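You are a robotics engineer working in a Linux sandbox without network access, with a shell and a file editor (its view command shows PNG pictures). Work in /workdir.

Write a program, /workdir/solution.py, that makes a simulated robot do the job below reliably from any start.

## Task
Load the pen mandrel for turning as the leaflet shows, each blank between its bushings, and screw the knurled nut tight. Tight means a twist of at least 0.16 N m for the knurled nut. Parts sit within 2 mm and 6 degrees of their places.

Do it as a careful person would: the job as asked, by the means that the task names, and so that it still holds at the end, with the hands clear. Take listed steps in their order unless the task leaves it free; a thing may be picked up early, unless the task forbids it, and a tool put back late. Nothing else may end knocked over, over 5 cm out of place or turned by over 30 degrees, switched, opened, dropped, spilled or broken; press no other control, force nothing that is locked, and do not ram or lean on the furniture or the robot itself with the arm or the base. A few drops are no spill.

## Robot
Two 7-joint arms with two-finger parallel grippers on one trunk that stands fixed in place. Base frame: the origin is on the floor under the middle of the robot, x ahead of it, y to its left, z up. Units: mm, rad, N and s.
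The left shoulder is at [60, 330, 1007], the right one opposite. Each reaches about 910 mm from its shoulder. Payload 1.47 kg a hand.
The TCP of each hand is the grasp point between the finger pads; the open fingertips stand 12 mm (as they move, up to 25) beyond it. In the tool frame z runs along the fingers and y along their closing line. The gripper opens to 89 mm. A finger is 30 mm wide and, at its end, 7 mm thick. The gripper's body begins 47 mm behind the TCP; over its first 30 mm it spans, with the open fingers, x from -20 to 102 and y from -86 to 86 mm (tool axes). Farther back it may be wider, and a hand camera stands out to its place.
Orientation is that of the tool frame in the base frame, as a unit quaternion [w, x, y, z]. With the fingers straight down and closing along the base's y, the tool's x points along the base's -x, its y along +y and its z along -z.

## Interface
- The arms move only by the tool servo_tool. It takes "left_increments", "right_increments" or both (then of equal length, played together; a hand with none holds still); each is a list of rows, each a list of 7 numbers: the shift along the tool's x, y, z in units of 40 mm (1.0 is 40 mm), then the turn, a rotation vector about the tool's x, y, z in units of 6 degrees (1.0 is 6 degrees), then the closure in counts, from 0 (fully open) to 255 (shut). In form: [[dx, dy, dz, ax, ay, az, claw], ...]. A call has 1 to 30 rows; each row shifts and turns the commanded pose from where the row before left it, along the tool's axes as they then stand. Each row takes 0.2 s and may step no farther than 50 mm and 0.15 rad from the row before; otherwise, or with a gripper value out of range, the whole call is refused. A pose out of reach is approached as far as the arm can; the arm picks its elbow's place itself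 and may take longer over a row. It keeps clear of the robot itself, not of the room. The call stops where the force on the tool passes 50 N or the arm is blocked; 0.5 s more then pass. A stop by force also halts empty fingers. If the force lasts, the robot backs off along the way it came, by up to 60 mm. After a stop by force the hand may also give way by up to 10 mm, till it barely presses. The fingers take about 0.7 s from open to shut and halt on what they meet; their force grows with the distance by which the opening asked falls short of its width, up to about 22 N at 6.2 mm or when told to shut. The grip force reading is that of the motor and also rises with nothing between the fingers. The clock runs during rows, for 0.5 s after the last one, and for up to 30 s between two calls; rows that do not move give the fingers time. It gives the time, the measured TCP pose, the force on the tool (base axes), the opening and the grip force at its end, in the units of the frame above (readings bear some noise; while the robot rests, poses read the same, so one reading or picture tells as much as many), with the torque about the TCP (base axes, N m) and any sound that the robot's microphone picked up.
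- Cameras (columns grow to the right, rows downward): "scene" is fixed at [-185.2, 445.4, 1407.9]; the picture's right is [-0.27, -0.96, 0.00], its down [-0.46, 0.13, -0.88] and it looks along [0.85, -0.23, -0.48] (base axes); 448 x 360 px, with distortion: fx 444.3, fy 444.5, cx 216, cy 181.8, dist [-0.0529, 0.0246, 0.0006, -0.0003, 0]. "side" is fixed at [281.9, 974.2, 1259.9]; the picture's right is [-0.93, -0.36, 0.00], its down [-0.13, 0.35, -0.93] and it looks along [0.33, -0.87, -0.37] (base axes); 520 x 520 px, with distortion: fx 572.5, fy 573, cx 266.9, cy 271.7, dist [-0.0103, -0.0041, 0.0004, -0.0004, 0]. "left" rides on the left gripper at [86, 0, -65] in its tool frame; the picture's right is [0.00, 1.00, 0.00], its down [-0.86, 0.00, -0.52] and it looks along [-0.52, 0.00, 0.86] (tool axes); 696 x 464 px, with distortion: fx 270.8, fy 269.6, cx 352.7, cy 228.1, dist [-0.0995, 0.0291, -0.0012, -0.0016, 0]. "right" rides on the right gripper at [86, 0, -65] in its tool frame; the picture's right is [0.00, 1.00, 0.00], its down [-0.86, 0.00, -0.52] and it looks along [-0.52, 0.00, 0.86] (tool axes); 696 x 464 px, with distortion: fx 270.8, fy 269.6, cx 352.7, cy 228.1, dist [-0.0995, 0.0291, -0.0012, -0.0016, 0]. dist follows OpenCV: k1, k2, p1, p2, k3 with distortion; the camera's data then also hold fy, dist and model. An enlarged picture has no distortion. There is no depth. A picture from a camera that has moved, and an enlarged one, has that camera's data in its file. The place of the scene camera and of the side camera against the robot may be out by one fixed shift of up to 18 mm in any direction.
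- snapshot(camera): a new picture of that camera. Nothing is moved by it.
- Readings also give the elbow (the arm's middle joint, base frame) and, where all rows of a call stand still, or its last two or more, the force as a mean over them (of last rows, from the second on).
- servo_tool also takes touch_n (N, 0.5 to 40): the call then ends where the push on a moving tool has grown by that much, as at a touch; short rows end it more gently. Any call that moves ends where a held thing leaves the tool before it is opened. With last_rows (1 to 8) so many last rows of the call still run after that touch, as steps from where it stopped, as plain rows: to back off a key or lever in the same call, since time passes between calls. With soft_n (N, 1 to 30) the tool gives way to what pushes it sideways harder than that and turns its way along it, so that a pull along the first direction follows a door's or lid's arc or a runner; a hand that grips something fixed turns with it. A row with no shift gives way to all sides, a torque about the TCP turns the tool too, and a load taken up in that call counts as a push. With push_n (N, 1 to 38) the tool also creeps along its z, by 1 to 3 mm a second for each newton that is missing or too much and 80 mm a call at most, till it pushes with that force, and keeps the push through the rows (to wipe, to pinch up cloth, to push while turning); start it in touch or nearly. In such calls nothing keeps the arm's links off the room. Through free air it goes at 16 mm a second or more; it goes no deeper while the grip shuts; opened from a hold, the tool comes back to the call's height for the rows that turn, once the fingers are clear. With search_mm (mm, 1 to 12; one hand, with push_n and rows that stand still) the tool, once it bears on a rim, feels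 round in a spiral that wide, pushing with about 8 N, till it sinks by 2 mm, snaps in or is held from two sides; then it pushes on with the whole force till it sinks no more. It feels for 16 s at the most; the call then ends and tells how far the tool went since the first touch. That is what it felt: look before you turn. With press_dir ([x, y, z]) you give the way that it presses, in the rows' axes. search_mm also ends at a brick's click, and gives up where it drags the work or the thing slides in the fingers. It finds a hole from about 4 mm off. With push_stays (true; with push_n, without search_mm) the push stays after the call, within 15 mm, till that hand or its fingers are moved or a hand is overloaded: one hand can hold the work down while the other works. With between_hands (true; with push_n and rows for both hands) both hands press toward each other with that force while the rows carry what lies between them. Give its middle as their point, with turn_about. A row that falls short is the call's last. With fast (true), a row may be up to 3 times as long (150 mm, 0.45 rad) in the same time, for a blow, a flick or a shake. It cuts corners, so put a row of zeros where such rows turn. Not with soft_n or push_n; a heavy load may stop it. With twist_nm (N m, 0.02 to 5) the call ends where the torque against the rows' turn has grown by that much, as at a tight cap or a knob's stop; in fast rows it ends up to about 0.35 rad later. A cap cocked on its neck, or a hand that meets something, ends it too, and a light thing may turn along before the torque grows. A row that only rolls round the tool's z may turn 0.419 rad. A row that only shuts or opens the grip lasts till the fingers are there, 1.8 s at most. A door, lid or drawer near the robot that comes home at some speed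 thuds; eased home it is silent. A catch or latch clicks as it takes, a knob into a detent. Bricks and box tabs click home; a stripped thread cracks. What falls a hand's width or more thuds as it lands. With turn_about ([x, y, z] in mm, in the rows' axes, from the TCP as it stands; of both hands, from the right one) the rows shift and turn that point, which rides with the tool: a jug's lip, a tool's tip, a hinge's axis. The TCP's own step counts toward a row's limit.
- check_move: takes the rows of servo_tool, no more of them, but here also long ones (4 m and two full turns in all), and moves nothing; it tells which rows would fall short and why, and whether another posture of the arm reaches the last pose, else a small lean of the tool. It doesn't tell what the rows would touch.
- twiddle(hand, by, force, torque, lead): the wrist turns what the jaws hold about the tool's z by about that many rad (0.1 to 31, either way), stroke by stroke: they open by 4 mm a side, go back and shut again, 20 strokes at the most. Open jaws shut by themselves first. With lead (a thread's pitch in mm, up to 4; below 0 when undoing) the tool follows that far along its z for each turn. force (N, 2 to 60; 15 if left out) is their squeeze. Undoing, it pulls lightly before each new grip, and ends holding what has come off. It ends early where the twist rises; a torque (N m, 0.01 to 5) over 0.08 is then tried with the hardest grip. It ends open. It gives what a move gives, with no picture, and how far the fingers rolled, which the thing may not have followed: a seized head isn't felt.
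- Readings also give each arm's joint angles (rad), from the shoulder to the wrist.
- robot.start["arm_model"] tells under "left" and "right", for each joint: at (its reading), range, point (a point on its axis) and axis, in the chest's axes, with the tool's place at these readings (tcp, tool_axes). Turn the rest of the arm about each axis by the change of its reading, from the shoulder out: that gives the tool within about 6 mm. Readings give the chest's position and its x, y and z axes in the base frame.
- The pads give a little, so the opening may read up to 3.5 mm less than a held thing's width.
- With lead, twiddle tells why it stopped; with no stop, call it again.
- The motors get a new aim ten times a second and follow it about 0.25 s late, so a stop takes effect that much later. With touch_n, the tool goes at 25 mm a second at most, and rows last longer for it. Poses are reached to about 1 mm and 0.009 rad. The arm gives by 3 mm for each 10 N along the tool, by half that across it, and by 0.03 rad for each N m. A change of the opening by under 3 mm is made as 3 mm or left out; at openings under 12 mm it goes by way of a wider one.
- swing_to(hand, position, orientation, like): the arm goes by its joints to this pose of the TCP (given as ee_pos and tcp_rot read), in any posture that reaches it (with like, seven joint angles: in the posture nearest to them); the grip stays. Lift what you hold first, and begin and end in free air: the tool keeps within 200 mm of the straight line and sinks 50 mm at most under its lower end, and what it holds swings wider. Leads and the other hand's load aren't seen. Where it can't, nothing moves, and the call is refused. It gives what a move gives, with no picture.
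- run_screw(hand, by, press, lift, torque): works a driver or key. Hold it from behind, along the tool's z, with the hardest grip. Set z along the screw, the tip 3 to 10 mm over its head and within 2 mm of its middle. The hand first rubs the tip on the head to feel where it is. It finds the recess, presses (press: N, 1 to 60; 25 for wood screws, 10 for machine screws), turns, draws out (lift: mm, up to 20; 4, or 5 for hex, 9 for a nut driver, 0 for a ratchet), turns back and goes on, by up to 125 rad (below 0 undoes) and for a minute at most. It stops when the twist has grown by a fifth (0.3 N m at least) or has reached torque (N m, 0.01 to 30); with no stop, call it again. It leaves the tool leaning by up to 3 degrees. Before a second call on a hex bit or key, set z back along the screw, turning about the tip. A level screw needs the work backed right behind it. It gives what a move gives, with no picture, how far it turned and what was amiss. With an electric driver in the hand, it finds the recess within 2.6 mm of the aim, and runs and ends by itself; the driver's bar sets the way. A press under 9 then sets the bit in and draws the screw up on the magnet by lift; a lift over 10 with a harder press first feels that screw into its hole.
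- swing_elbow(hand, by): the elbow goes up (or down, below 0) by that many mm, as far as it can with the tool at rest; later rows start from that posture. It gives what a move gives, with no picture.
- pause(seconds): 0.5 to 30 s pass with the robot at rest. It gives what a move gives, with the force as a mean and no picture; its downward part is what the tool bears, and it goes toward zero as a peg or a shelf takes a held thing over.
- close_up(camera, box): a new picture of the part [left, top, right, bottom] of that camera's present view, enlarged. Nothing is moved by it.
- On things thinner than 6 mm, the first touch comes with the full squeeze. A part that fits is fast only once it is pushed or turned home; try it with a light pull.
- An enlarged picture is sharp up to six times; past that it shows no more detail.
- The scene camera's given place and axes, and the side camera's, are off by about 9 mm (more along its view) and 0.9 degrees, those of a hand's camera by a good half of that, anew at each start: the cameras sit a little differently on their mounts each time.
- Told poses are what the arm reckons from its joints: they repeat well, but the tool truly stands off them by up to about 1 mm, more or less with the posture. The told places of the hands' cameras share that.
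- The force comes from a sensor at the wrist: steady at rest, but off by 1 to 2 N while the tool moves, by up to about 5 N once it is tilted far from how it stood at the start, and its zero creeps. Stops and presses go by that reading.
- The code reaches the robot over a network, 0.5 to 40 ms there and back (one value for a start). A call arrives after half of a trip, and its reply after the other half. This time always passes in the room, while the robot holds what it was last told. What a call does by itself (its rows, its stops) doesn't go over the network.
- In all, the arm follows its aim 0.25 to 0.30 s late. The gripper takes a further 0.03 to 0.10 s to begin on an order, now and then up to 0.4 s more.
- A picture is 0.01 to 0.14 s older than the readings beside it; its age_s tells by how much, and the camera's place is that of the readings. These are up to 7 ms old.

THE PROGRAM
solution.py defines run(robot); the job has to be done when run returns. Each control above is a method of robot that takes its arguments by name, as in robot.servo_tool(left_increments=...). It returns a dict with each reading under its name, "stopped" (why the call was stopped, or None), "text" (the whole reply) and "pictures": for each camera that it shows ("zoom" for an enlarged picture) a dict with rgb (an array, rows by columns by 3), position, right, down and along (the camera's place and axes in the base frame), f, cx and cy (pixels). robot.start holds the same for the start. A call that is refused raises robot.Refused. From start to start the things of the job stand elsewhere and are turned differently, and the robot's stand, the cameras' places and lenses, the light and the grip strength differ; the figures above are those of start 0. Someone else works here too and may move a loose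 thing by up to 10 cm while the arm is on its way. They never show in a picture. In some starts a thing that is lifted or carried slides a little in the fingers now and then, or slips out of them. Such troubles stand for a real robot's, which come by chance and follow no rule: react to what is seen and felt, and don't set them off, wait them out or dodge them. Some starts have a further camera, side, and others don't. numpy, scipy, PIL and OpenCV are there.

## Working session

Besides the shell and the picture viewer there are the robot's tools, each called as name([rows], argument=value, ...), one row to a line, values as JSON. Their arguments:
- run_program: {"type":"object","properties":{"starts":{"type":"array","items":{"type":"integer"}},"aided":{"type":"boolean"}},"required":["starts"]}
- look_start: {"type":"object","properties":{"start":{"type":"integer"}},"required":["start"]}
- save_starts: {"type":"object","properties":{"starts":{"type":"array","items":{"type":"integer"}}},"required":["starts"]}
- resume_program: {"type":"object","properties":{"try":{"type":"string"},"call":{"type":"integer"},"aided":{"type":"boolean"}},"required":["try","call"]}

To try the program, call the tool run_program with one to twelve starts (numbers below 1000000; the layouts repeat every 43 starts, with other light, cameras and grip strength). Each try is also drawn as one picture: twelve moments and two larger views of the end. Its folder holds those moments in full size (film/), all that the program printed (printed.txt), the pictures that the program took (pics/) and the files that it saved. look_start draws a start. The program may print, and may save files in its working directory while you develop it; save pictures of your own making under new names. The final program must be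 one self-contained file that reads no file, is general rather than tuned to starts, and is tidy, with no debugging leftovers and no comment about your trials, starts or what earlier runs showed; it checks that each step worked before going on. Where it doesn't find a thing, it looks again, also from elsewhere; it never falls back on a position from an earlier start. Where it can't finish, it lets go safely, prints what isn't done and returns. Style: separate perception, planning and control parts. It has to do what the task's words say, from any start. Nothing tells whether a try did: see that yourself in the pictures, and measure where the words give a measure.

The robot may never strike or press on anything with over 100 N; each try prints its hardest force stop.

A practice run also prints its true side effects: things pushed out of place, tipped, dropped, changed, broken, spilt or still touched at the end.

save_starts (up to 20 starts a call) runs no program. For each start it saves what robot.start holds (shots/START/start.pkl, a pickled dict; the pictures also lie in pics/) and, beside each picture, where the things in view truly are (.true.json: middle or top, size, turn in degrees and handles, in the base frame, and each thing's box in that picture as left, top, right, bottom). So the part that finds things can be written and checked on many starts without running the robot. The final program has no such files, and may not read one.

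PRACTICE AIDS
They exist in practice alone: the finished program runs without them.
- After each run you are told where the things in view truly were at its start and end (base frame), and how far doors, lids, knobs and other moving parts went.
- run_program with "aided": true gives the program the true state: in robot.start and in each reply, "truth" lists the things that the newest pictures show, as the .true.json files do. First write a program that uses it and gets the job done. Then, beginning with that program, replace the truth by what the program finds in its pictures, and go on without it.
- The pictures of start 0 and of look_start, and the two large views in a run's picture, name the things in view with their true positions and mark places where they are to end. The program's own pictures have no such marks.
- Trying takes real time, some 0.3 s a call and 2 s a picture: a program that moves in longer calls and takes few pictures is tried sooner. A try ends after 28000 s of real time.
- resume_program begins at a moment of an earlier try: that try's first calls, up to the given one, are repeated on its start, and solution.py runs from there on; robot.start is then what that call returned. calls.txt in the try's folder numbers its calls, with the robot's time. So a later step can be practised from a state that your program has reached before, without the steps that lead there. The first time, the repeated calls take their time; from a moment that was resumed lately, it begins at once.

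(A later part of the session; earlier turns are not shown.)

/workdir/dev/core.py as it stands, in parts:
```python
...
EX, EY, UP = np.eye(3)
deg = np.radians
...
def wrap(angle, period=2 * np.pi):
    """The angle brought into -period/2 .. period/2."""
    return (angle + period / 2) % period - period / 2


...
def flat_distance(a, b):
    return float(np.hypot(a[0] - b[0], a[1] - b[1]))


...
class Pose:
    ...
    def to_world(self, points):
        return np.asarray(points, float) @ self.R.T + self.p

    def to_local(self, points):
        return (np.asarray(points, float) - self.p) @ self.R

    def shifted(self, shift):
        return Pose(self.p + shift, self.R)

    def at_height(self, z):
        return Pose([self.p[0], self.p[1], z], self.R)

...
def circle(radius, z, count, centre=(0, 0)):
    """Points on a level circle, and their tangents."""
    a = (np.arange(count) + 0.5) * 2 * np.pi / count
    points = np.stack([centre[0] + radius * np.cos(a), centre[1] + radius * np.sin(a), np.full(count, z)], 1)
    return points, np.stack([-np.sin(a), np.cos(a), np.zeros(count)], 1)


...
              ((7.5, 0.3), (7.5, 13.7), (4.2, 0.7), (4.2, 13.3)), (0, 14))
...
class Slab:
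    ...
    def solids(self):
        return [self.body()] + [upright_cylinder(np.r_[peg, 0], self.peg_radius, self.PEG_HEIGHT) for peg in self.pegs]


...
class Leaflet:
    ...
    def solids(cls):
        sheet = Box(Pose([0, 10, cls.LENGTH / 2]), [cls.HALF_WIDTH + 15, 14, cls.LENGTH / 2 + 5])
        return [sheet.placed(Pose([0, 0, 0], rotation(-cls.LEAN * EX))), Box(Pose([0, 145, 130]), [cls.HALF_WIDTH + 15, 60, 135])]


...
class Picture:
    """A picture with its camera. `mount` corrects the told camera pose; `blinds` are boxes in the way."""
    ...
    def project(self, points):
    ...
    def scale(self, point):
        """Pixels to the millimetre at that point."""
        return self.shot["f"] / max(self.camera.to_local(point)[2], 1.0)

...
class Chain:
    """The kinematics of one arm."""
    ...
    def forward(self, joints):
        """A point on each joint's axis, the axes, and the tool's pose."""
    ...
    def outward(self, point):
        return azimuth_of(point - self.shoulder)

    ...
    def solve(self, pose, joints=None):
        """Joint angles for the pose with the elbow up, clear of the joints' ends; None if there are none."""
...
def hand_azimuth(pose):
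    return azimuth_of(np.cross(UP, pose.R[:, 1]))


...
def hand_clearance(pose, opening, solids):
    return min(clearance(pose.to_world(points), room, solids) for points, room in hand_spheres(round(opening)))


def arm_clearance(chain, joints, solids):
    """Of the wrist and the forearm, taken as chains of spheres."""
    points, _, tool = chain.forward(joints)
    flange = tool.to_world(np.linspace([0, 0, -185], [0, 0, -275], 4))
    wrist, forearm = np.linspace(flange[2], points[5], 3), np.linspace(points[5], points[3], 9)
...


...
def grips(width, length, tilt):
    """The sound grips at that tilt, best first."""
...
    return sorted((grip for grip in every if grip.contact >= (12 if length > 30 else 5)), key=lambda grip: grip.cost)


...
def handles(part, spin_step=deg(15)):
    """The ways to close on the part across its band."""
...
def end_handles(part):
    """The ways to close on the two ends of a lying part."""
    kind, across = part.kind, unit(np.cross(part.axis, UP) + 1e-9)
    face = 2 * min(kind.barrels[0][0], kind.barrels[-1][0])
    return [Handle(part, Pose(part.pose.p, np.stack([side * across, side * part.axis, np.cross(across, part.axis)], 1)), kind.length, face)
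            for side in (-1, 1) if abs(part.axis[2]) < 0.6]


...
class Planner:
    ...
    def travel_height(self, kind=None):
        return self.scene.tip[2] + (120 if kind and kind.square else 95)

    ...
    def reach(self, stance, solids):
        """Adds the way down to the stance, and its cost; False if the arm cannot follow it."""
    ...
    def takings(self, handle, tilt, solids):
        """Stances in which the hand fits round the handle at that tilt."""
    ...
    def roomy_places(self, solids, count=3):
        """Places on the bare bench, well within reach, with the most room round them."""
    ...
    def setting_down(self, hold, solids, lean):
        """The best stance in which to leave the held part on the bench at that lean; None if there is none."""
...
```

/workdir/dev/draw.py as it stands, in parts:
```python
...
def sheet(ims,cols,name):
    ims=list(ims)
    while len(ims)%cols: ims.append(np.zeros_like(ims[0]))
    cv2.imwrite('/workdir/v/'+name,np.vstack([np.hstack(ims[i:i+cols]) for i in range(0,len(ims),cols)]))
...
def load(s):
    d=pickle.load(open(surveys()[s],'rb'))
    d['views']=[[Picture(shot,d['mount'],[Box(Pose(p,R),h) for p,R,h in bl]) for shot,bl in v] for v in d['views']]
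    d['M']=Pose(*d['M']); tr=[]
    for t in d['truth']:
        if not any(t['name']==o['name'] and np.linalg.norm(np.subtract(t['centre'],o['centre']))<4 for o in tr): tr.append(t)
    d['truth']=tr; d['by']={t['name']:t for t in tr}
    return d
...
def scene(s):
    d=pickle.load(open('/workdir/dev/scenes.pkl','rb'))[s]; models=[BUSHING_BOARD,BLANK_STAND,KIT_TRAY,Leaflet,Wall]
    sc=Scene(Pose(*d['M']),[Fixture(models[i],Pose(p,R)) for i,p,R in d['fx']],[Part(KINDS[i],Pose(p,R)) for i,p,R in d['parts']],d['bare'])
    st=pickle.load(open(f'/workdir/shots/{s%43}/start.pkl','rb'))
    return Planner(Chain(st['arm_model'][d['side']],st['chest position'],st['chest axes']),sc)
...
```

```bash
cd /workdir && cat > /tmp/a.py <<'E'
import sys,time; sys.path.insert(0,'/workdir/dev')
from draw import *
for s,k,i in ((91,SPACER,0),(127,SPACER,0),(124,LONG_BLANK,2)):
    pl=scene(s); sc=pl.scene; sc.loaded=i
    part=min([p for p in sc.parts if p.kind is k],key=lambda p:flat_distance(p.pose.p,sc.mandrel.p)); solids=sc.solids(without=part)
    print(s,len(sc.bare),[sc.mandrel.to_local(p) for p in pl.roomy_places(solids)])
    T=[]
    t0=time.time()
    for h in handles(part)+end_handles(part):
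        for tilt in deg([0,25,45,90,105,120]):
            tool=h.frame@grips(h.width,h.length,tilt)[0].tool
            if tool.R[2,2]<-.4 and abs(tool.R[2,1])<.5 and tool.R[2,0]>-.62: T+=pl.takings(h,tilt,solids)
    print(len(T),time.time()-t0)
    for a in sorted(T,key=lambda a:a.cost)[:6]:
        o=a.tool.at_height(pl.travel_height()); q=pl.chain.solve(a.tool)
        print(f"tilt {np.degrees(np.arctan2(a.tool.R[2,0],-a.tool.R[2,2])):.0f} az {np.degrees(wrap(hand_azimuth(a.tool)-pl.chain.outward(a.tool.p))):.0f} c {a.cost:.1f} w {a.opening}",pl.reach(a,solids),pl.chain.solve(o),q,q is not None and round(arm_clearance(pl.chain,q,solids)),[round(hand_clearance(a.tool.shifted(l*UP),a.opening,solids)) for l in (20,45,75,110)],bool(pl.setting_down(a.hold,solids,0 if k is SPACER else np.pi/2)))
E
python /tmp/a.py
```

```text
91 237 [array([  12., -136.,  -18.]), array([ -68., -136.,  -18.]), array([-148., -136.,  -18.])]
39 4.97442626953125
tilt 0 az -120 c 1.6 w 31.0 False None [ 0.01  0.99 -0.    1.15 -0.    1.   -2.09] -6 [8, 10, 10, 10] True
tilt 0 az -135 c 1.7 w 31.0 False None [ 0.01  0.99 -0.    1.15 -0.    1.   -2.35] -6 [10, 10, 10, 10] True
tilt 0 az -150 c 1.9 w 31.0 False None [ 0.01  0.99 -0.    1.15 -0.    1.   -2.61] -6 [6, 6, 6, 7] True
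tilt 25 az 75 c 3.0 w 26.0 False [ 0.17  0.77 -0.03  0.81 -0.41  1.52  1.47] [ 0.15  0.95 -0.05  1.27 -0.5   0.92  1.74] 1 [4, 4, 4, 4] True
tilt 25 az 75 c 3.1 w 31.0 False [ 0.17  0.77 -0.03  0.81 -0.41  1.52  1.47] [ 0.15  0.95 -0.05  1.27 -0.5   0.92  1.74] 1 [3, 3, 3, 3] True
tilt 25 az 90 c 3.3 w 22.0 False None [ 0.16  1.06 -0.04  1.06 -0.44  1.13  1.92] 10 [6, 6, 6, 6] True
127 296 [array([ 316., -104.,  -18.]), array([  28., -136.,  -18.]), array([ 236., -136.,  -18.])]
12 13.618515253067017
tilt 0 az -40 c 6.3 w 22.0 False None [0.18 1.13 0.   0.9  0.   1.12 0.7 ] -5 [4, 4, 4, 10] True
tilt 0 az -40 c 6.8 w 26.0 False None [0.18 1.13 0.   0.9  0.   1.12 0.7 ] -6 [4, 4, 4, 10] True
tilt 0 az 19 c 7.0 w 26.0 False None [ 0.19  1.14  0.    0.87  0.    1.13 -0.33] -6 [2, 2, 2, 10] True
tilt 0 az -40 c 7.7 w 20.0 False None [0.18 1.12 0.   0.91 0.   1.11 0.7 ] -5 [4, 4, 4, 10] True
tilt 0 az 19 c 7.8 w 22.0 False None [ 0.19  1.14  0.    0.87  0.    1.13 -0.33] -6 [2, 2, 2, 10] True
tilt -0 az 140 c 7.8 w 22.0 False None [ 0.18  1.13  0.    0.9   0.    1.12 -2.44] -5 [6, 10, 10, 10] True
124 283 [array([268., -88., -18.]), array([ 124., -104.,  -18.]), array([ 204., -136.,  -18.])]
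7 2.122281551361084
tilt 0 az -19 c 2.9 w 74.0 False None [ 0.07  1.08 -0.    0.99  0.    1.07  0.34] 0 [6, 6, 6, 10] True
tilt 25 az 161 c 3.0 w 74.0 False None None False [6, 6, 8, 10] True
tilt 0 az -19 c 5.6 w 69.0 False None [ 0.07  1.08 -0.    0.99  0.    1.07  0.34] -2 [6, 6, 6, 10] True
tilt 0 az -19 c 6.6 w 65.0 False None [ 0.07  1.08 -0.    1.01  0.    1.06  0.34] -2 [5, 5, 5, 8] True
tilt 0 az -19 c 6.8 w 63.0 False None [ 0.07  1.08 -0.    1.01  0.    1.06  0.34] -2 [5, 5, 5, 8] True
tilt 30 az -111 c 13.4 w 27.0 False None None False [10, 10, 10, 10] True
```

```bash
cd /workdir && cat > /tmp/a.py <<'E'
import sys,time; sys.path.insert(0,'/workdir/dev')
from draw import *
def arm_spheres(chain,joints):
    points,axes,tool=chain.forward(joints)
    flange=tool.to_world(np.linspace([0,0,-185],[0,0,-275],4))
    housing=points[5]+np.linspace(-40,40,3)[:,None]*axes[5]
    bend=points[5]+((points[3]-points[5])@axes[4])*axes[4]
    fore=np.linspace(points[5],bend,9)
    return np.vstack([flange,housing,fore,points[3]]),np.r_[[44]*4,[52]*3,[55]*9,70]
ims=[]
for s,cam,side in ((0,'side','left'),(0,'scene','left'),(0,'side','right'),(3,'scene','right'),(5,'side','left'),(6,'side','left'),(7,'side','left'),(2,'side','left')):
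    st=pickle.load(open(f'/workdir/shots/{s}/start.pkl','rb'))
    if cam not in st['pictures']: continue
    ch=Chain(st['arm_model'][side],st['chest position'],st['chest axes']); pic=Picture(st['pictures'][cam])
    P,r=arm_spheres(ch,np.array(st[side+'_joint angles'])); c=pic.project(P[5]); k=1.6
    o=c-130; im=cv2.warpAffine(np.ascontiguousarray(pic.rgb[...,::-1]),np.array([[k,0,-o[0]*k],[0,k,-o[1]*k]]),(416,416),flags=cv2.INTER_CUBIC)
    for p,rr in zip(P,r): cv2.circle(im,tuple(((pic.project(p)-o)*k).astype(int)),int(rr*pic.scale(p)*k),(0,200,0),1)
    ims.append(im)
    pts,ax,tool=ch.forward(np.array(st[side+'_joint angles']))
print(tool.to_local(pts[3:]))
sheet(ims[:4],4,'a.png')
E
python /tmp/a.py
```

```text
[[ 251.52  304.85 -100.42]
 [  48.49   58.55 -246.72]
 [  48.49   58.55 -246.72]
 [  -0.      0.07 -149.8 ]]
```

View /workdir/v/a.png

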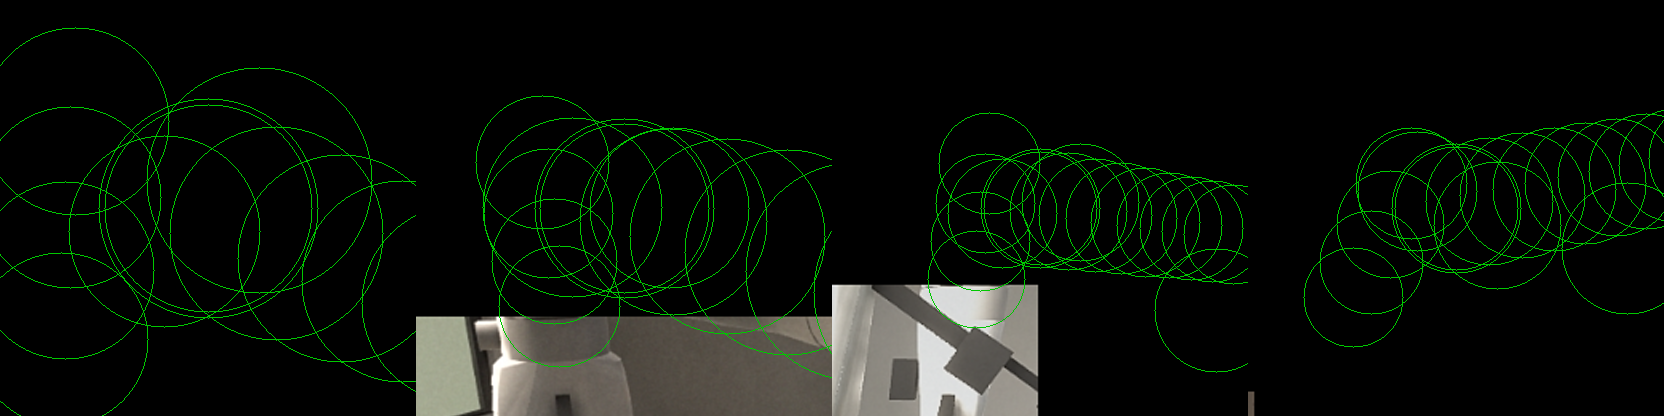

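```bash
cd /workdir && wc -l src/* && cat dev/build.sh && cat src/00_head* src/10_geometry* src/20_models*
```

```text
   17 src/00_head.py
  165 src/10_geometry.py
  332 src/20_models.py
  200 src/30_pictures.py
   80 src/32_mandrel.py
  111 src/34_bench.py
  171 src/36_parts.py
   65 src/40_kinematics.py
  118 src/42_grips.py
  224 src/44_planner.py
  144 src/50_control.py
   58 src/60_job.py
 1685 total
#!/bin/bash
# build.sh [extra files]: concatenates the sources
cd /workdir; cat src/*.py > dev/core.py; cat src/*.py "$@" > solution.py
"""Load a pen mandrel as its leaflet shows and screw the knurled nut tight.

The leaflet's order, from the collar up: spacer, steel bushing (step up), long blank,
brass bushing, short blank, black bushing (step down), spacer, knurled nut (boss down).

Sections: geometry, the kit and the hand as models, perception, planning, control, the job.
Units are mm, rad and N, in the robot's base frame unless a name says otherwise.
"""
from dataclasses import dataclass, field
from functools import cached_property, lru_cache

import cv2
import numpy as np
from scipy import ndimage
from scipy.optimize import least_squares
from scipy.spatial import KDTree


# ======================================================================================
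# Geometry
# ======================================================================================

EX, EY, UP = np.eye(3)
deg = np.radians


def unit(v):
    v = np.asarray(v, float)
    return v / np.linalg.norm(v, axis=-1, keepdims=True)


def wrap(angle, period=2 * np.pi):
    """The angle brought into -period/2 .. period/2."""
    return (angle + period / 2) % period - period / 2


def rotation(vector):
    return cv2.Rodrigues(np.asarray(vector, float))[0]


def rotation_vector(matrix):
    return cv2.Rodrigues(np.ascontiguousarray(matrix))[0].ravel()


def heading(azimuth):
    return np.array([np.cos(azimuth), np.sin(azimuth), 0.0])


def azimuth_of(v):
    return float(np.arctan2(v[1], v[0]))


def flat_distance(a, b):
    return float(np.hypot(a[0] - b[0], a[1] - b[1]))


def grid(*axes):
    """All combinations of the given values, one a row."""
    return np.stack(np.meshgrid(*axes, indexing="ij"), -1).reshape(-1, len(axes)).astype(float)


def span(half, step):
    return np.arange(-np.floor(half / step), np.floor(half / step) + 0.5) * step


class Pose:
    """A place p and axes R (as columns)."""

    def __init__(self, p, R=None):
        self.p = np.array(p, float)
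        self.R = np.eye(3) if R is None else np.array(R, float)

    def __matmul__(self, other):
        return Pose(self.p + self.R @ other.p, self.R @ other.R)

    def inverse(self):
        return Pose(-self.R.T @ self.p, self.R.T)

    def to_world(self, points):
        return np.asarray(points, float) @ self.R.T + self.p

    def to_local(self, points):
        return (np.asarray(points, float) - self.p) @ self.R

    def shifted(self, shift):
        return Pose(self.p + shift, self.R)

    def at_height(self, z):
        return Pose([self.p[0], self.p[1], z], self.R)

    def nudged(self, change, axes=np.eye(3)):
        """Shifted by change[:3] and turned about its own origin by change[3:], both in `axes`."""
        return Pose(self.p + axes @ change[:3], rotation(axes @ change[3:]) @ self.R)

    @property
    def yaw(self):
        return azimuth_of(self.R[:, 0])


def yawed(p, yaw):
    return Pose(p, rotation(yaw * UP))


class Box:
    def __init__(self, pose, half):
        self.pose, self.half = pose, np.array(half, float)

    @classmethod
    def between(cls, low, high):
        low, high = np.minimum(low, high), np.maximum(low, high)
        return cls(Pose((low + high) / 2), (high - low) / 2)

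    def placed(self, pose):
        return Box(pose @ self.pose, self.half)

    def distance(self, points):
        """Signed distance of the points from the surface."""
        over = np.abs(self.pose.to_local(points)) - self.half
        return np.linalg.norm(np.maximum(over, 0), axis=-1) + np.minimum(over.max(-1), 0)

    def hides(self, points, eye):
        """Which of the points have this box between themselves and the eye."""
        start = self.pose.to_local(eye)
        way = self.pose.to_local(points) - start + 1e-9
        a, b = (-self.half - start) / way, (self.half - start) / way
        enter, leave = np.minimum(a, b).max(-1), np.maximum(a, b).min(-1)
        return (enter < leave) & (leave > 0) & (enter < 1)

    def surface(self, step):
        ticks = [np.linspace(-h, h, int(np.ceil(2 * h / step)) + 1) for h in self.half]
        points = grid(*ticks)
        return self.pose.to_world(points[(np.abs(points) > self.half - 1e-6).any(1)])


class Cylinder:
    """Round about the z axis of its pose, which lies in its middle."""

    def __init__(self, pose, radius, half_length):
        self.pose, self.half = pose, np.array([radius, radius, half_length], float)

    def placed(self, pose):
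        return Cylinder(pose @ self.pose, self.half[0], self.half[2])

    def distance(self, points):
        local = self.pose.to_local(points)
        over = np.stack([np.hypot(local[..., 0], local[..., 1]), np.abs(local[..., 2])], -1) - self.half[1:]
        return np.linalg.norm(np.maximum(over, 0), axis=-1) + np.minimum(over.max(-1), 0)


def circle(radius, z, count, centre=(0, 0)):
    """Points on a level circle, and their tangents."""
    a = (np.arange(count) + 0.5) * 2 * np.pi / count
    points = np.stack([centre[0] + radius * np.cos(a), centre[1] + radius * np.sin(a), np.full(count, z)], 1)
    return points, np.stack([-np.sin(a), np.cos(a), np.zeros(count)], 1)


def segment(a, b, count):
    """Points on a straight line, and their tangents."""
    a, b = np.array(a, float), np.array(b, float)
    share = (np.arange(count)[:, None] + 0.5) / count
    return a + share * (b - a), np.tile(unit(b - a), (count, 1))


def rectangle(half_x, half_y, z, step):
    corners = [(half_x, half_y, z), (-half_x, half_y, z), (-half_x, -half_y, z), (half_x, -half_y, z)]
    return joined(segment(a, b, max(2, round(np.linalg.norm(np.subtract(a, b)) / step)))
                  for a, b in zip(corners, corners[1:] + corners[:1]))


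def flanks(radius, z0, z1, eye, count):
    """The two outlines of an upright cylinder as seen from the eye."""
    distance = np.hypot(eye[0], eye[1])
    if distance < 1.5 * radius:
        return np.zeros((0, 3)), np.zeros((0, 3))
    ends = [radius * heading(azimuth_of(eye) + side * np.arccos(radius / distance)) for side in (-1, 1)]
    return joined(segment(end + z0 * UP, end + z1 * UP, count) for end in ends)


def joined(curves):
    points, tangents = zip(*curves)
    return np.concatenate(points), np.concatenate(tangents)


# ======================================================================================
# Models: the kit and the hand
# ======================================================================================

BENCH_HEIGHT = 730.0    # only where the search begins; heights are then taken from the mandrel


class Shade:
    """Ranges of lightness, warmth and yellowness, all measured against the colour of the bench."""
    SOFTNESS = np.array([0.25, 0.04, 0.035], np.float32)

    def __init__(self, *ranges):
        self.ranges = np.array(ranges, np.float32)

    def match(self, tones):
        """From 0 to 1, how well the tones fit any of the ranges."""
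        return np.max([np.clip(1 + np.minimum(tones - low, high - tones) / self.SOFTNESS, 0, 1).prod(-1)
                       for low, high in self.ranges.transpose(0, 2, 1)], axis=0)


BLUE = Shade([(-0.9, 0.6), (-0.06, 0.04), (-0.03, 0.03)])
DARK_WOOD = Shade([(-0.6, 0.7), (0.24, 0.38), (-0.03, 0.06)])
ORANGE_WOOD = Shade([(-0.4, 1.0), (0.33, 0.58), (0.04, 0.25)], [(0.45, 1.2), (0.2, 0.5), (0.02, 0.3)])
PALE_WOOD = Shade([(-0.7, 0.7), (0.28, 0.40), (0.06, 0.13)])
RED_WOOD = Shade([(-1.6, 0.2), (0.22, 0.60), (-0.80, -0.12)])
WHITE = Shade([(-0.05, 1.2), (0.10, 0.20), (-0.04, 0.04)])
PAPER = Shade([(0.0, 1.2), (0.11, 0.26), (-0.05, 0.05)])
STEEL = Shade([(-0.45, 0.9), (0.12, 0.25), (-0.05, 0.03)])
BLACK = Shade([(-2.5, -0.6), (0.06, 0.27), (-0.06, 0.04)], [(-0.6, -0.25), (0.08, 0.19), (-0.05, 0.03)])
BRASS = Shade([(-1.6, 1.0), (0.25, 1.2), (0.19, 1.5)], [(0.55, 1.2), (0.14, 0.22), (0.05, 1.0)])


@dataclass(frozen=True, eq=False)
class Kind:
    """A kind of part. Its frame lies in its middle, with z pointing up once it is on the mandrel."""
    name: str
    shade: Shade
    barrels: tuple      # (radius or half width, from z, to z), z from the lower end
    bore: float
    rims: tuple         # (radius, z) of the circles that show as edges
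    band: tuple         # (from z, to z) of the stretch that the fingers hold and that the stack bears on
    square: bool = False
    reversible: bool = True

    @property
    def length(self):
        return self.barrels[-1][2]

    @property
    def radius(self):
        return max(barrel[0] for barrel in self.barrels)

    def level(self, z):
        """A height above the lower end as a z in the part's frame."""
        return z - self.length / 2

    def solid(self):
        if self.square:
            return Box(Pose([0, 0, 0]), [self.radius, self.radius, self.length / 2])
        return Cylinder(Pose([0, 0, 0]), self.radius, self.length / 2)

    def contains(self, points, skin=0.25):
        r, z = np.hypot(points[..., 0], points[..., 1]), points[..., 2] + self.length / 2
        across = np.abs(points[..., :2]).max(-1) if self.square else r
        inside = np.zeros(r.shape, bool)
        for radius, z0, z1 in self.barrels:
            inside |= (across < radius - skin) & (z > z0 + skin) & (z < z1 - skin)
        return inside & (r > self.bore + skin)

    def unhidden(self, points, eye):
        steps = np.geomspace(0.5, self.length + 2 * self.radius, 28)[:, None, None]
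        return ~self.contains(points + steps * unit(eye - points)).any(0)

    def skin(self, eye):
        """Points on the surface that shows from the eye, in the part's frame."""
        rings = []
        for radius, z0, z1 in self.barrels:
            around = rectangle(radius, radius, 0, 5.0)[0] if self.square else circle(radius, 0, 20)[0]
            rings += [around + self.level(z) * UP for z in np.arange(z0 + 1, z1, 4.0 if self.square else 2.0)]
            rings += [circle((radius + self.bore) / 2, self.level(z), 20)[0] for z in (z0, z1)]
        points = np.vstack(rings)
        return points[self.unhidden(points, eye)]

    def half_height(self, axis_rise):
        """How far its middle lies above its lowest point when its axis has that upward component."""
        across = np.sqrt(max(0.0, 1 - axis_rise ** 2))
        return max(radius * across - axis_rise * self.level(z) for radius, *ends in self.barrels for z in ends)

    def edges(self, eye, step):
        """Points and tangents of the edges that show from the eye, in the part's frame."""
        curves = [circle(r, self.level(z), max(10, round(2 * np.pi * r / step))) for r, z in self.rims]
        for radius, z0, z1 in self.barrels:
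            z0, z1, count = self.level(z0), self.level(z1), max(2, round((z1 - z0) / step))
            if self.square:
                curves += [rectangle(radius, radius, z, step) for z in (z0, z1)]
                curves += [segment((x, y, z0), (x, y, z1), count) for x, y in grid([-radius, radius], [-radius, radius])]
            else:
                curves.append(flanks(radius, z0, z1, eye, count))
        points, tangents = joined(curves)
        seen = self.unhidden(points, eye)
        return points[seen], tangents[seen]


SPACER = Kind("spacer", WHITE, ((7.5, 0, 14),), 4.2,
              ((7.5, 0.3), (7.5, 13.7), (4.2, 0.7), (4.2, 13.3)), (0, 14))
STEEL_BUSHING = Kind("steel bushing", STEEL, ((7, 0, 12), (5.7, 12, 17), (5.1, 17, 19)), 4.3,
                     ((7, 0.3), (7, 11.6), (5.1, 19), (4.45, 19), (4.3, 0.4)), (0, 12), reversible=False)
BRASS_BUSHING = Kind("brass bushing", BRASS, ((5.1, 0, 2), (5.7, 2, 7), (8.5, 7, 19), (5.7, 19, 24), (5.1, 24, 26)), 4.3,
                     ((5.1, 0), (4.45, 0), (8.5, 7.4), (8.5, 18.6), (5.1, 26), (4.45, 26)), (7, 19))
BLACK_BUSHING = Kind("black bushing", BLACK, ((5.1, 0, 2), (5.7, 2, 7), (8, 7, 19)), 4.3,
                     ((5.1, 0), (4.45, 0), (8, 7.3), (8, 18.7), (4.3, 18.6)), (7, 19), reversible=False)
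LONG_BLANK = Kind("long blank", RED_WOOD, ((11, 0, 58),), 6.1, ((6.4, 0), (6.4, 58)), (0, 58), square=True)
SHORT_BLANK = Kind("short blank", PALE_WOOD, ((11, 0, 48),), 6.1, ((6.4, 0), (6.4, 48)), (0, 48), square=True)
NUT = Kind("knurled nut", BRASS, ((7.5, 0, 4), (12.8, 4, 15)), 4.25,
           ((7.5, 0), (4.25, 0), (12.8, 4.8), (12.8, 14.0), (4.25, 15)), (4, 15), reversible=False)

STACK = (SPACER, STEEL_BUSHING, LONG_BLANK, BRASS_BUSHING, SHORT_BLANK, BLACK_BUSHING, SPACER, NUT)
KINDS = tuple(dict.fromkeys(STACK))


class Mandrel:
    """Its frame lies on the base's top, under the rod, with x along the base's long side."""
    BASE = (60.0, 40.0)
    BASE_THICKNESS = 18.0
    SCREWS = grid([-48, 48], [-28, 28], [0])
    SCREW_RADIUS = 4.0
    FLANGE = (16.0, 4.0)
    COLLAR = (11.0, 16.0)
    ROD_RADIUS = 4.0
    TIP = (3.0, 193.4)
    PITCH = 1.25
    LANDMARKS = np.vstack([SCREWS, [0, 0, TIP[1]]])

    @classmethod
    def edges(cls, eye, step):
        curves = [rectangle(*cls.BASE, -0.5, 3 * step), circle(*cls.FLANGE, round(50 / step)), circle(*cls.TIP, round(40 / step))]
        curves += [circle(cls.SCREW_RADIUS, 0, round(25 / step), screw[:2]) for screw in cls.SCREWS]
        return joined(curves)


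class RodTip:
    """The rod's flat end, in a frame at its middle."""

    @staticmethod
    def edges(eye, step):
        return circle(Mandrel.TIP[0], 0, 48)


@dataclass(frozen=True, eq=False)
class Slab:
    """A kind of oblong fixture. Its frame lies in the middle of its top."""
    shade: Shade
    half: tuple
    height: float
    pegs: tuple = ()
    peg_radius: float = 0.0
    PEG_HEIGHT = 11.0

    def edges(self, eye, step):
        pegs = [circle(self.peg_radius, self.PEG_HEIGHT, 10, peg) for peg in self.pegs]
        return joined([rectangle(*self.half, -0.5, 3 * step)] + pegs)

    def body(self):
        return Box(Pose(-self.height / 2 * UP), [*self.half, self.height / 2])

    def solids(self):
        return [self.body()] + [upright_cylinder(np.r_[peg, 0], self.peg_radius, self.PEG_HEIGHT) for peg in self.pegs]


BUSHING_BOARD = Slab(DARK_WOOD, (73.0, 48.0), 15.0, tuple(grid([-50, 0, 50], [-26, 26])), 3.2)
BLANK_STAND = Slab(DARK_WOOD, (58.0, 30.0), 15.0, tuple(grid([-30, 30], [0])), 4.5)
KIT_TRAY = Slab(ORANGE_WOOD, (105.0, 145.0), 36.0)


class Leaflet:
    """Its frame lies in the middle of its foot, with y pointing behind it."""
    HALF_WIDTH, LENGTH, LEAN = 210.0, 282.0, deg(20)

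    @classmethod
    def solids(cls):
        sheet = Box(Pose([0, 10, cls.LENGTH / 2]), [cls.HALF_WIDTH + 15, 14, cls.LENGTH / 2 + 5])
        return [sheet.placed(Pose([0, 0, 0], rotation(-cls.LEAN * EX))), Box(Pose([0, 145, 130]), [cls.HALF_WIDTH + 15, 60, 135])]


class Wall:
    """Its frame lies on its face, with x pointing into it."""

    @staticmethod
    def solids():
        return [Box(Pose([200, 0, 0]), [200, 2000, 2000])]


@dataclass(eq=False)
class Fixture:
    model: object
    pose: Pose

    def solids(self):
        return [solid.placed(self.pose) for solid in self.model.solids()]


@dataclass(eq=False)
class Part:
    kind: Kind
    pose: Pose

    @property
    def axis(self):
        return self.pose.R[:, 2]

    @property
    def lean(self):
        return float(np.arccos(np.clip(self.axis[2], -1, 1)))

    def solid(self):
        return self.kind.solid().placed(self.pose)


def upright_cylinder(foot, radius, height):
    return Cylinder(Pose(foot + height / 2 * UP), radius, height / 2)


@dataclass
class Scene:
    """What is known of the bench."""
    mandrel: Pose
    fixtures: list = field(default_factory=list)    # boards, tray and leaflet
    parts: list = field(default_factory=list)       # the loose parts
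    bare: np.ndarray = None                         # places where the bench is bare
    loaded: int = 0                                 # how many parts of STACK are on the rod

    @property
    def bench(self):
        return self.mandrel.p[2] - Mandrel.BASE_THICKNESS

    @property
    def tip(self):
        return self.mandrel.to_world(Mandrel.LANDMARKS[-1])

    def seat(self, index):
        """The pose of STACK[index] on the loaded mandrel."""
        kind = STACK[index]
        below = Mandrel.COLLAR[1] + sum(other.band[1] - other.band[0] for other in STACK[:index])
        return self.mandrel.shifted((below - kind.level(0 if kind is NUT else kind.band[0])) * UP)

    def base(self):
        half = Mandrel.BASE_THICKNESS / 2
        return Box(self.mandrel.shifted(-half * UP), [*Mandrel.BASE, half])

    def rod_blinds(self):
        """Boxes round the rod and what is on it."""
        boxes = [Box.between([-6, -6, 0], [6, 6, Mandrel.TIP[1] + 2]).placed(self.mandrel)]
        for index, kind in enumerate(STACK[:self.loaded]):
            boxes.append(Box(self.seat(index), np.add([kind.radius, kind.radius, kind.length / 2], 1.5)))
        return boxes

    def floors(self, point, reach):
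        """The heights of the surfaces within reach of the point on which a part may rest."""
        boxes = [self.base()] + [fixture.solids()[0] for fixture in self.fixtures if isinstance(fixture.model, Slab)]
        gaps = [float((np.abs(box.pose.to_local(point)) - box.half)[:2].max()) for box in boxes]
        heights = [box.pose.p[2] + box.half[2] for box, gap in zip(boxes, gaps) if gap < reach]
        return sorted(set(heights + [self.bench] * (min(gaps) > -reach)))

    def solids(self, without=None):
        foot = self.mandrel.p
        solids = [Box(Pose([foot[0], foot[1], self.bench - 100]), [1500, 1500, 100]), self.base()]
        solids += [upright_cylinder(foot, *size) for size in (Mandrel.FLANGE, Mandrel.COLLAR, (Mandrel.ROD_RADIUS, Mandrel.TIP[1]))]
        solids += [Part(STACK[index], self.seat(index)).solid() for index in range(self.loaded)]
        solids += [solid for fixture in self.fixtures for solid in fixture.solids()]
        return solids + [part.solid() for part in self.parts if part is not without]


FULL_OPENING = 88.8
FINGER_HALF_WIDTH = 15.0
CAMERA_IN_TOOL = Pose([86, 0, -65], np.array([[0, 1, 0], [-0.857, 0, -0.515], [-0.515, 0, 0.857]]).T)


def fingertip_reach(opening):
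    """How far the fingertips stand beyond the TCP; they swing on 55 mm links."""
    sideways = 35.5 - (FULL_OPENING - opening) / 2
    return float(np.sqrt(55.0 ** 2 - sideways ** 2) - 30.0)


def finger_boxes(opening):
    """Pads, their backs and the linkage, in the tool frame."""
    tip, gap, boxes = fingertip_reach(opening), opening / 2, []
    for side in (-1, 1):
        knuckle, elbow = np.array([0, side * (gap + 11), tip - 49]), np.array([0, side * (51 + 0.75 * gap), tip - 76 - 0.3 * gap])
        link = Pose((knuckle + elbow) / 2, rotation(np.arctan2(*(elbow - knuckle)[:0:-1]) * EX))
        boxes += [Box.between([-15, side * gap, tip - 40], [15, side * (gap + 7), tip]),
                  Box.between([-8.5, side * (gap + 7), tip - 45], [8.5, side * (gap + 13.5), tip - 8]),
                  Box.between([-16, side * (gap + 3), -50], [16, side * (gap + 18), tip - 38]),
                  Box(link, [8, np.linalg.norm(elbow - knuckle) / 2 + 3, 8])]
    return boxes


class Fingers:
    """The edges of the fingers that the hand's camera sees at that opening, in the tool frame."""

    def __init__(self, opening):
        self.gap, self.tip = opening / 2, fingertip_reach(opening)
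        self.landmarks = grid([-FINGER_HALF_WIDTH, FINGER_HALF_WIDTH], [0], [self.tip])

    def edges(self, eye, step):
        lines = (((15, 6.7, -37), (15, 6.7, -3), 24), ((14.5, 2.2, -0.9), (14.5, 6, -0.9), 8), ((11, 0, -0.3), (-11, 0, -0.3), 16),
                 ((-15.9, 0, -4), (-15.9, 0, -34), 16), ((15, 2.2, -38.6), (15, 6, -38.6), 8))
        origin = np.array([0, self.gap, self.tip])
        return joined(segment((origin + a) * [1, side, 1], (origin + b) * [1, side, 1], count) for a, b, count in lines for side in (-1, 1))


def body_points():
    """Points on the gripper's tapering body, in the tool frame."""
    rings = [Box.between([-18, -48, -48], [18, 48, -47]).surface(8.0), Box.between([-59, -17, -122], [-34, 17, -86]).surface(7.0),
             Box.between([-14, 38, -195], [14, 55, -160]).surface(8.0)]
    for z in np.arange(-52.0, -170.0, -8.0):
        half_x, half_y, corner = (np.interp(-z, [50, 85, 160], sizes) for sizes in ([22, 28, 38], [54, 54, 41], [10, 16, 34]))
        around = circle(1.0, 0, 40)[0]
        flat = rectangle(half_x - corner, half_y - corner, 0, 7.0)[0]
        rings.append(np.sign(around) * [half_x - corner, half_y - corner, 0] + corner * around + z * UP)
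        rings.append(flat + corner * np.sign(flat) * (np.abs(flat) > np.array([half_x, half_y, corner + 1]) - corner - 1e-6) + z * UP)
    return np.vstack(rings)


CAMERA_BOXES = (Box(Pose([96, 0, -84], rotation(deg(-28) * EY)), [14, 12, 13]),
                Box(Pose([60, 0, -109], rotation(deg(-33) * EY)), [30, 10, 6]))


def facing(azimuth, tilt):
    """Tool axes with the camera's side toward the azimuth and the fingers swung from straight down toward it."""
    return rotation(azimuth * UP) @ rotation(-tilt * EY) @ np.diag([1.0, -1.0, -1.0])
```

```bash
cd /workdir && cat src/40_kinematics* src/42_grips*
```

```text
# ======================================================================================
# Planning: the arm's reach and postures
# ======================================================================================

class Chain:
    """The kinematics of one arm."""
    WRIST_BACK = 247.0                                          # from the TCP along the tool
    MARGIN = np.array([0.3, 0.2, 0.3, 0.22, 0.3, 0.25, 0.3])    # kept from each joint's ends
    POSTURE = np.array([0, 0, 4e-4, 0, 4e-5, 0, 0])             # how firmly each joint is drawn to zero

    def __init__(self, model, chest_position, chest_axes):
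        chest = Pose(chest_position, np.array(chest_axes, float).T)
        self.points, self.axes = chest.to_world(model["point"]), np.array(model["axis"]) @ chest.R.T
        self.tool = chest @ Pose(model["tcp"], np.array(model["tool_axes"], float).T)
        self.at, self.limits = np.array(model["at"]), np.array(model["range"])
        self.shoulder = self.points[0]

    def forward(self, joints):
        """A point on each joint's axis, the axes, and the tool's pose."""
        R, p, points, axes = np.eye(3), np.zeros(3), [], []
        for point, axis, angle in zip(self.points, self.axes, joints - self.at):
            points.append(R @ point + p)
            axes.append(R @ axis)
            R = R @ rotation(axis * angle)
            p = points[-1] - R @ point
        return np.array(points), np.array(axes), Pose(p, R) @ self.tool

    def outward(self, point):
        return azimuth_of(point - self.shoulder)

    def seed(self, pose):
        """Joint angles of the elbow-up posture, roughly right for the pose."""
        joints = np.array([0.0, 0.4, 0.0, 1.6, 0.0, 1.0, 0.0])
        wrist = pose.to_world([0, 0, -self.WRIST_BACK])
        joints[0] = self.outward(wrist) * np.sign(self.axes[0, 2])
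        _, axes, tool = self.forward(joints)
        joints[6] = wrap(hand_azimuth(pose) - self.outward(wrist)) * -np.sign(axes[6] @ tool.R[:, 2])
        return joints

    def solve(self, pose, joints=None):
        """Joint angles for the pose with the elbow up, clear of the joints' ends; None if there are none."""
        joints = self.seed(pose) if joints is None else joints.copy()
        low, high = self.limits[:, 0] + self.MARGIN, self.limits[:, 1] - self.MARGIN
        for _ in range(40):
            points, axes, tool = self.forward(joints)
            error = np.r_[(pose.p - tool.p) / 300, rotation_vector(pose.R @ tool.R.T)]
            jacobian = np.vstack([np.cross(axes, tool.p - points).T / 300, axes.T])
            step = np.linalg.solve(jacobian.T @ jacobian + np.diag(self.POSTURE + 2e-4), jacobian.T @ error - self.POSTURE * joints)
            joints = np.clip(joints + step * min(1.0, 0.4 / max(np.abs(step).max(), 1e-9)), low, high)
            if np.abs(step).max() < 2e-3:
                break
        return joints if np.linalg.norm(error) < 0.006 else None


def hand_azimuth(pose):
    return azimuth_of(np.cross(UP, pose.R[:, 1]))


def viewpoint(target, distance, azimuth, tilt, slant=0.0):
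    """A tool pose whose camera is at that distance from the target, looking `slant` off straight down toward the azimuth."""
    R = facing(azimuth, tilt)
    eye = target - distance * (np.sin(slant) * heading(azimuth) - np.cos(slant) * UP)
    return Pose(eye - R @ CAMERA_IN_TOOL.p, R)


# ======================================================================================
# Planning: clearances and grips
# ======================================================================================

LEAST_CLEARANCE = 1.2
GOOD_CLEARANCE = 5.0
RELEASE_PLAY = 8.0      # how much wider than a part the fingers open to let go of it
FLIP = Pose([0, 0, 0], rotation(np.pi * EX))


@lru_cache(maxsize=None)
def hand_spheres(opening):
    """The hand as groups of points in the tool frame, each with the room that it needs; the pads come first."""
    pads, backs = finger_boxes(opening)[0::4], [box for k, box in enumerate(finger_boxes(opening)) if k % 4]
    groups = [(pads, 3.5, 0.0), (backs, 5.0, 0.5), (CAMERA_BOXES, 5.0, 2.0)]
    return [(np.vstack([box.surface(step) for box in boxes]), room) for boxes, step, room in groups] + [(body_points(), 3.5)]


@lru_cache(maxsize=None)
def finger_points(opening):
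    """A few points on the pads and the plates behind them."""
    boxes = finger_boxes(opening)
    return np.vstack([box.surface(7.5) for box in boxes[0::4] + boxes[1::4]])


def clearance(points, radii, solids):
    """The least gap between the spheres and the solids, counted up to twice a good one."""
    middle, least = points.mean(0), 2 * GOOD_CLEARANCE
    size = np.linalg.norm(points - middle, axis=1).max() + np.max(radii)
    for solid in solids:
        if solid.distance(middle) - size < least:
            least = min(least, float((solid.distance(points) - radii).min()))
    return least


def hand_clearance(pose, opening, solids):
    return min(clearance(pose.to_world(points), room, solids) for points, room in hand_spheres(round(opening)))


def arm_clearance(chain, joints, solids):
    """Of the wrist and the forearm, taken as chains of spheres."""
    points, _, tool = chain.forward(joints)
    flange = tool.to_world(np.linspace([0, 0, -185], [0, 0, -275], 4))
    wrist, forearm = np.linspace(flange[2], points[5], 3), np.linspace(points[5], points[3], 9)
    return clearance(np.vstack([flange, wrist, forearm]), np.r_[44, 44, 50, 55, [70] * 12], solids)


@dataclass(frozen=True)
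class Grip:
    """How the fingers hold an upright band of that width and length: their tilt, and how far
    ahead of its axis and above its lower end their corner stands."""
    width: float
    length: float
    tilt: float
    ahead: float
    up: float

    @cached_property
    def tool(self):
        """The tool's pose in a frame at the band's middle, with the camera's side toward x."""
        R = facing(0, self.tilt)
        return Pose([self.ahead, 0, self.up - self.length / 2] - R @ [-FINGER_HALF_WIDTH, 0, fingertip_reach(self.width)], R)

    @cached_property
    def contact(self):
        """The length of band that lies between the pads even if the aim is a little off."""
        heights = np.arange(0.25, self.length, 0.5) - self.length / 2
        local = self.tool.to_local(np.stack([grid([miss], [0], heights) for miss in (-1.5, 1.5)]))
        on_pads = (np.abs(local[..., 0]) < FINGER_HALF_WIDTH) & (np.abs(local[..., 2] - fingertip_reach(self.width) + 19) < 19)
        return 0.5 * on_pads.sum(1).min()

    @cached_property
    def cost(self):
        wanted, foot = (18.0, 16.0) if self.length > 30 else (min(9.0, self.length - 2.5), 2.5)
        off_centre = abs(self.ahead + FINGER_HALF_WIDTH) if self.tilt < deg(10) else 0.0
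        return 0.8 * max(0.0, wanted - self.contact) + 0.1 * abs(self.up - foot) + 0.02 * abs(self.ahead) + 0.1 * off_centre


@lru_cache(maxsize=None)
def grips(width, length, tilt):
    """The sound grips at that tilt, best first."""
    ups = np.arange(-4.0, 40.0, 4.0) if length > 30 else np.r_[-24:0:2.0, 0.5:8:1.0, 9:20:2.0]
    every = (Grip(width, length, tilt, ahead, up) for ahead, up in grid(np.arange(-28.5, 13.0, 1.5), ups))
    return sorted((grip for grip in every if grip.contact >= (12 if length > 30 else 5)), key=lambda grip: grip.cost)


@dataclass
class Handle:
    """A stretch of a part that the fingers can close on: its frame has x toward the camera's side."""
    part: Part
    frame: Pose
    width: float
    length: float


def handles(part, spin_step=deg(15)):
    """The ways to close on the part across its band."""
    kind, found = part.kind, []
    middle = part.pose @ Pose(kind.level(np.mean(kind.band)) * UP)
    for frame, held in ((middle, part), (middle @ FLIP, Part(kind, part.pose @ FLIP) if kind.reversible else part)):
        if kind.square:
            spins = deg([0, 90, 180, 270])
        elif abs(part.axis[2]) > 0.99:
            spins = np.arange(0, 2 * np.pi, spin_step)
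        else:
            spins = azimuth_of(frame.R[2]) + np.pi + deg([0, -15, 15, 180, 165, 195])
        found += [Handle(held, frame @ yawed([0, 0, 0], spin), 2 * kind.radius, kind.band[1] - kind.band[0]) for spin in spins]
    return found


def end_handles(part):
    """The ways to close on the two ends of a lying part."""
    kind, across = part.kind, unit(np.cross(part.axis, UP) + 1e-9)
    face = 2 * min(kind.barrels[0][0], kind.barrels[-1][0])
    return [Handle(part, Pose(part.pose.p, np.stack([side * across, side * part.axis, np.cross(across, part.axis)], 1)), kind.length, face)
            for side in (-1, 1) if abs(part.axis[2]) < 0.6]
```

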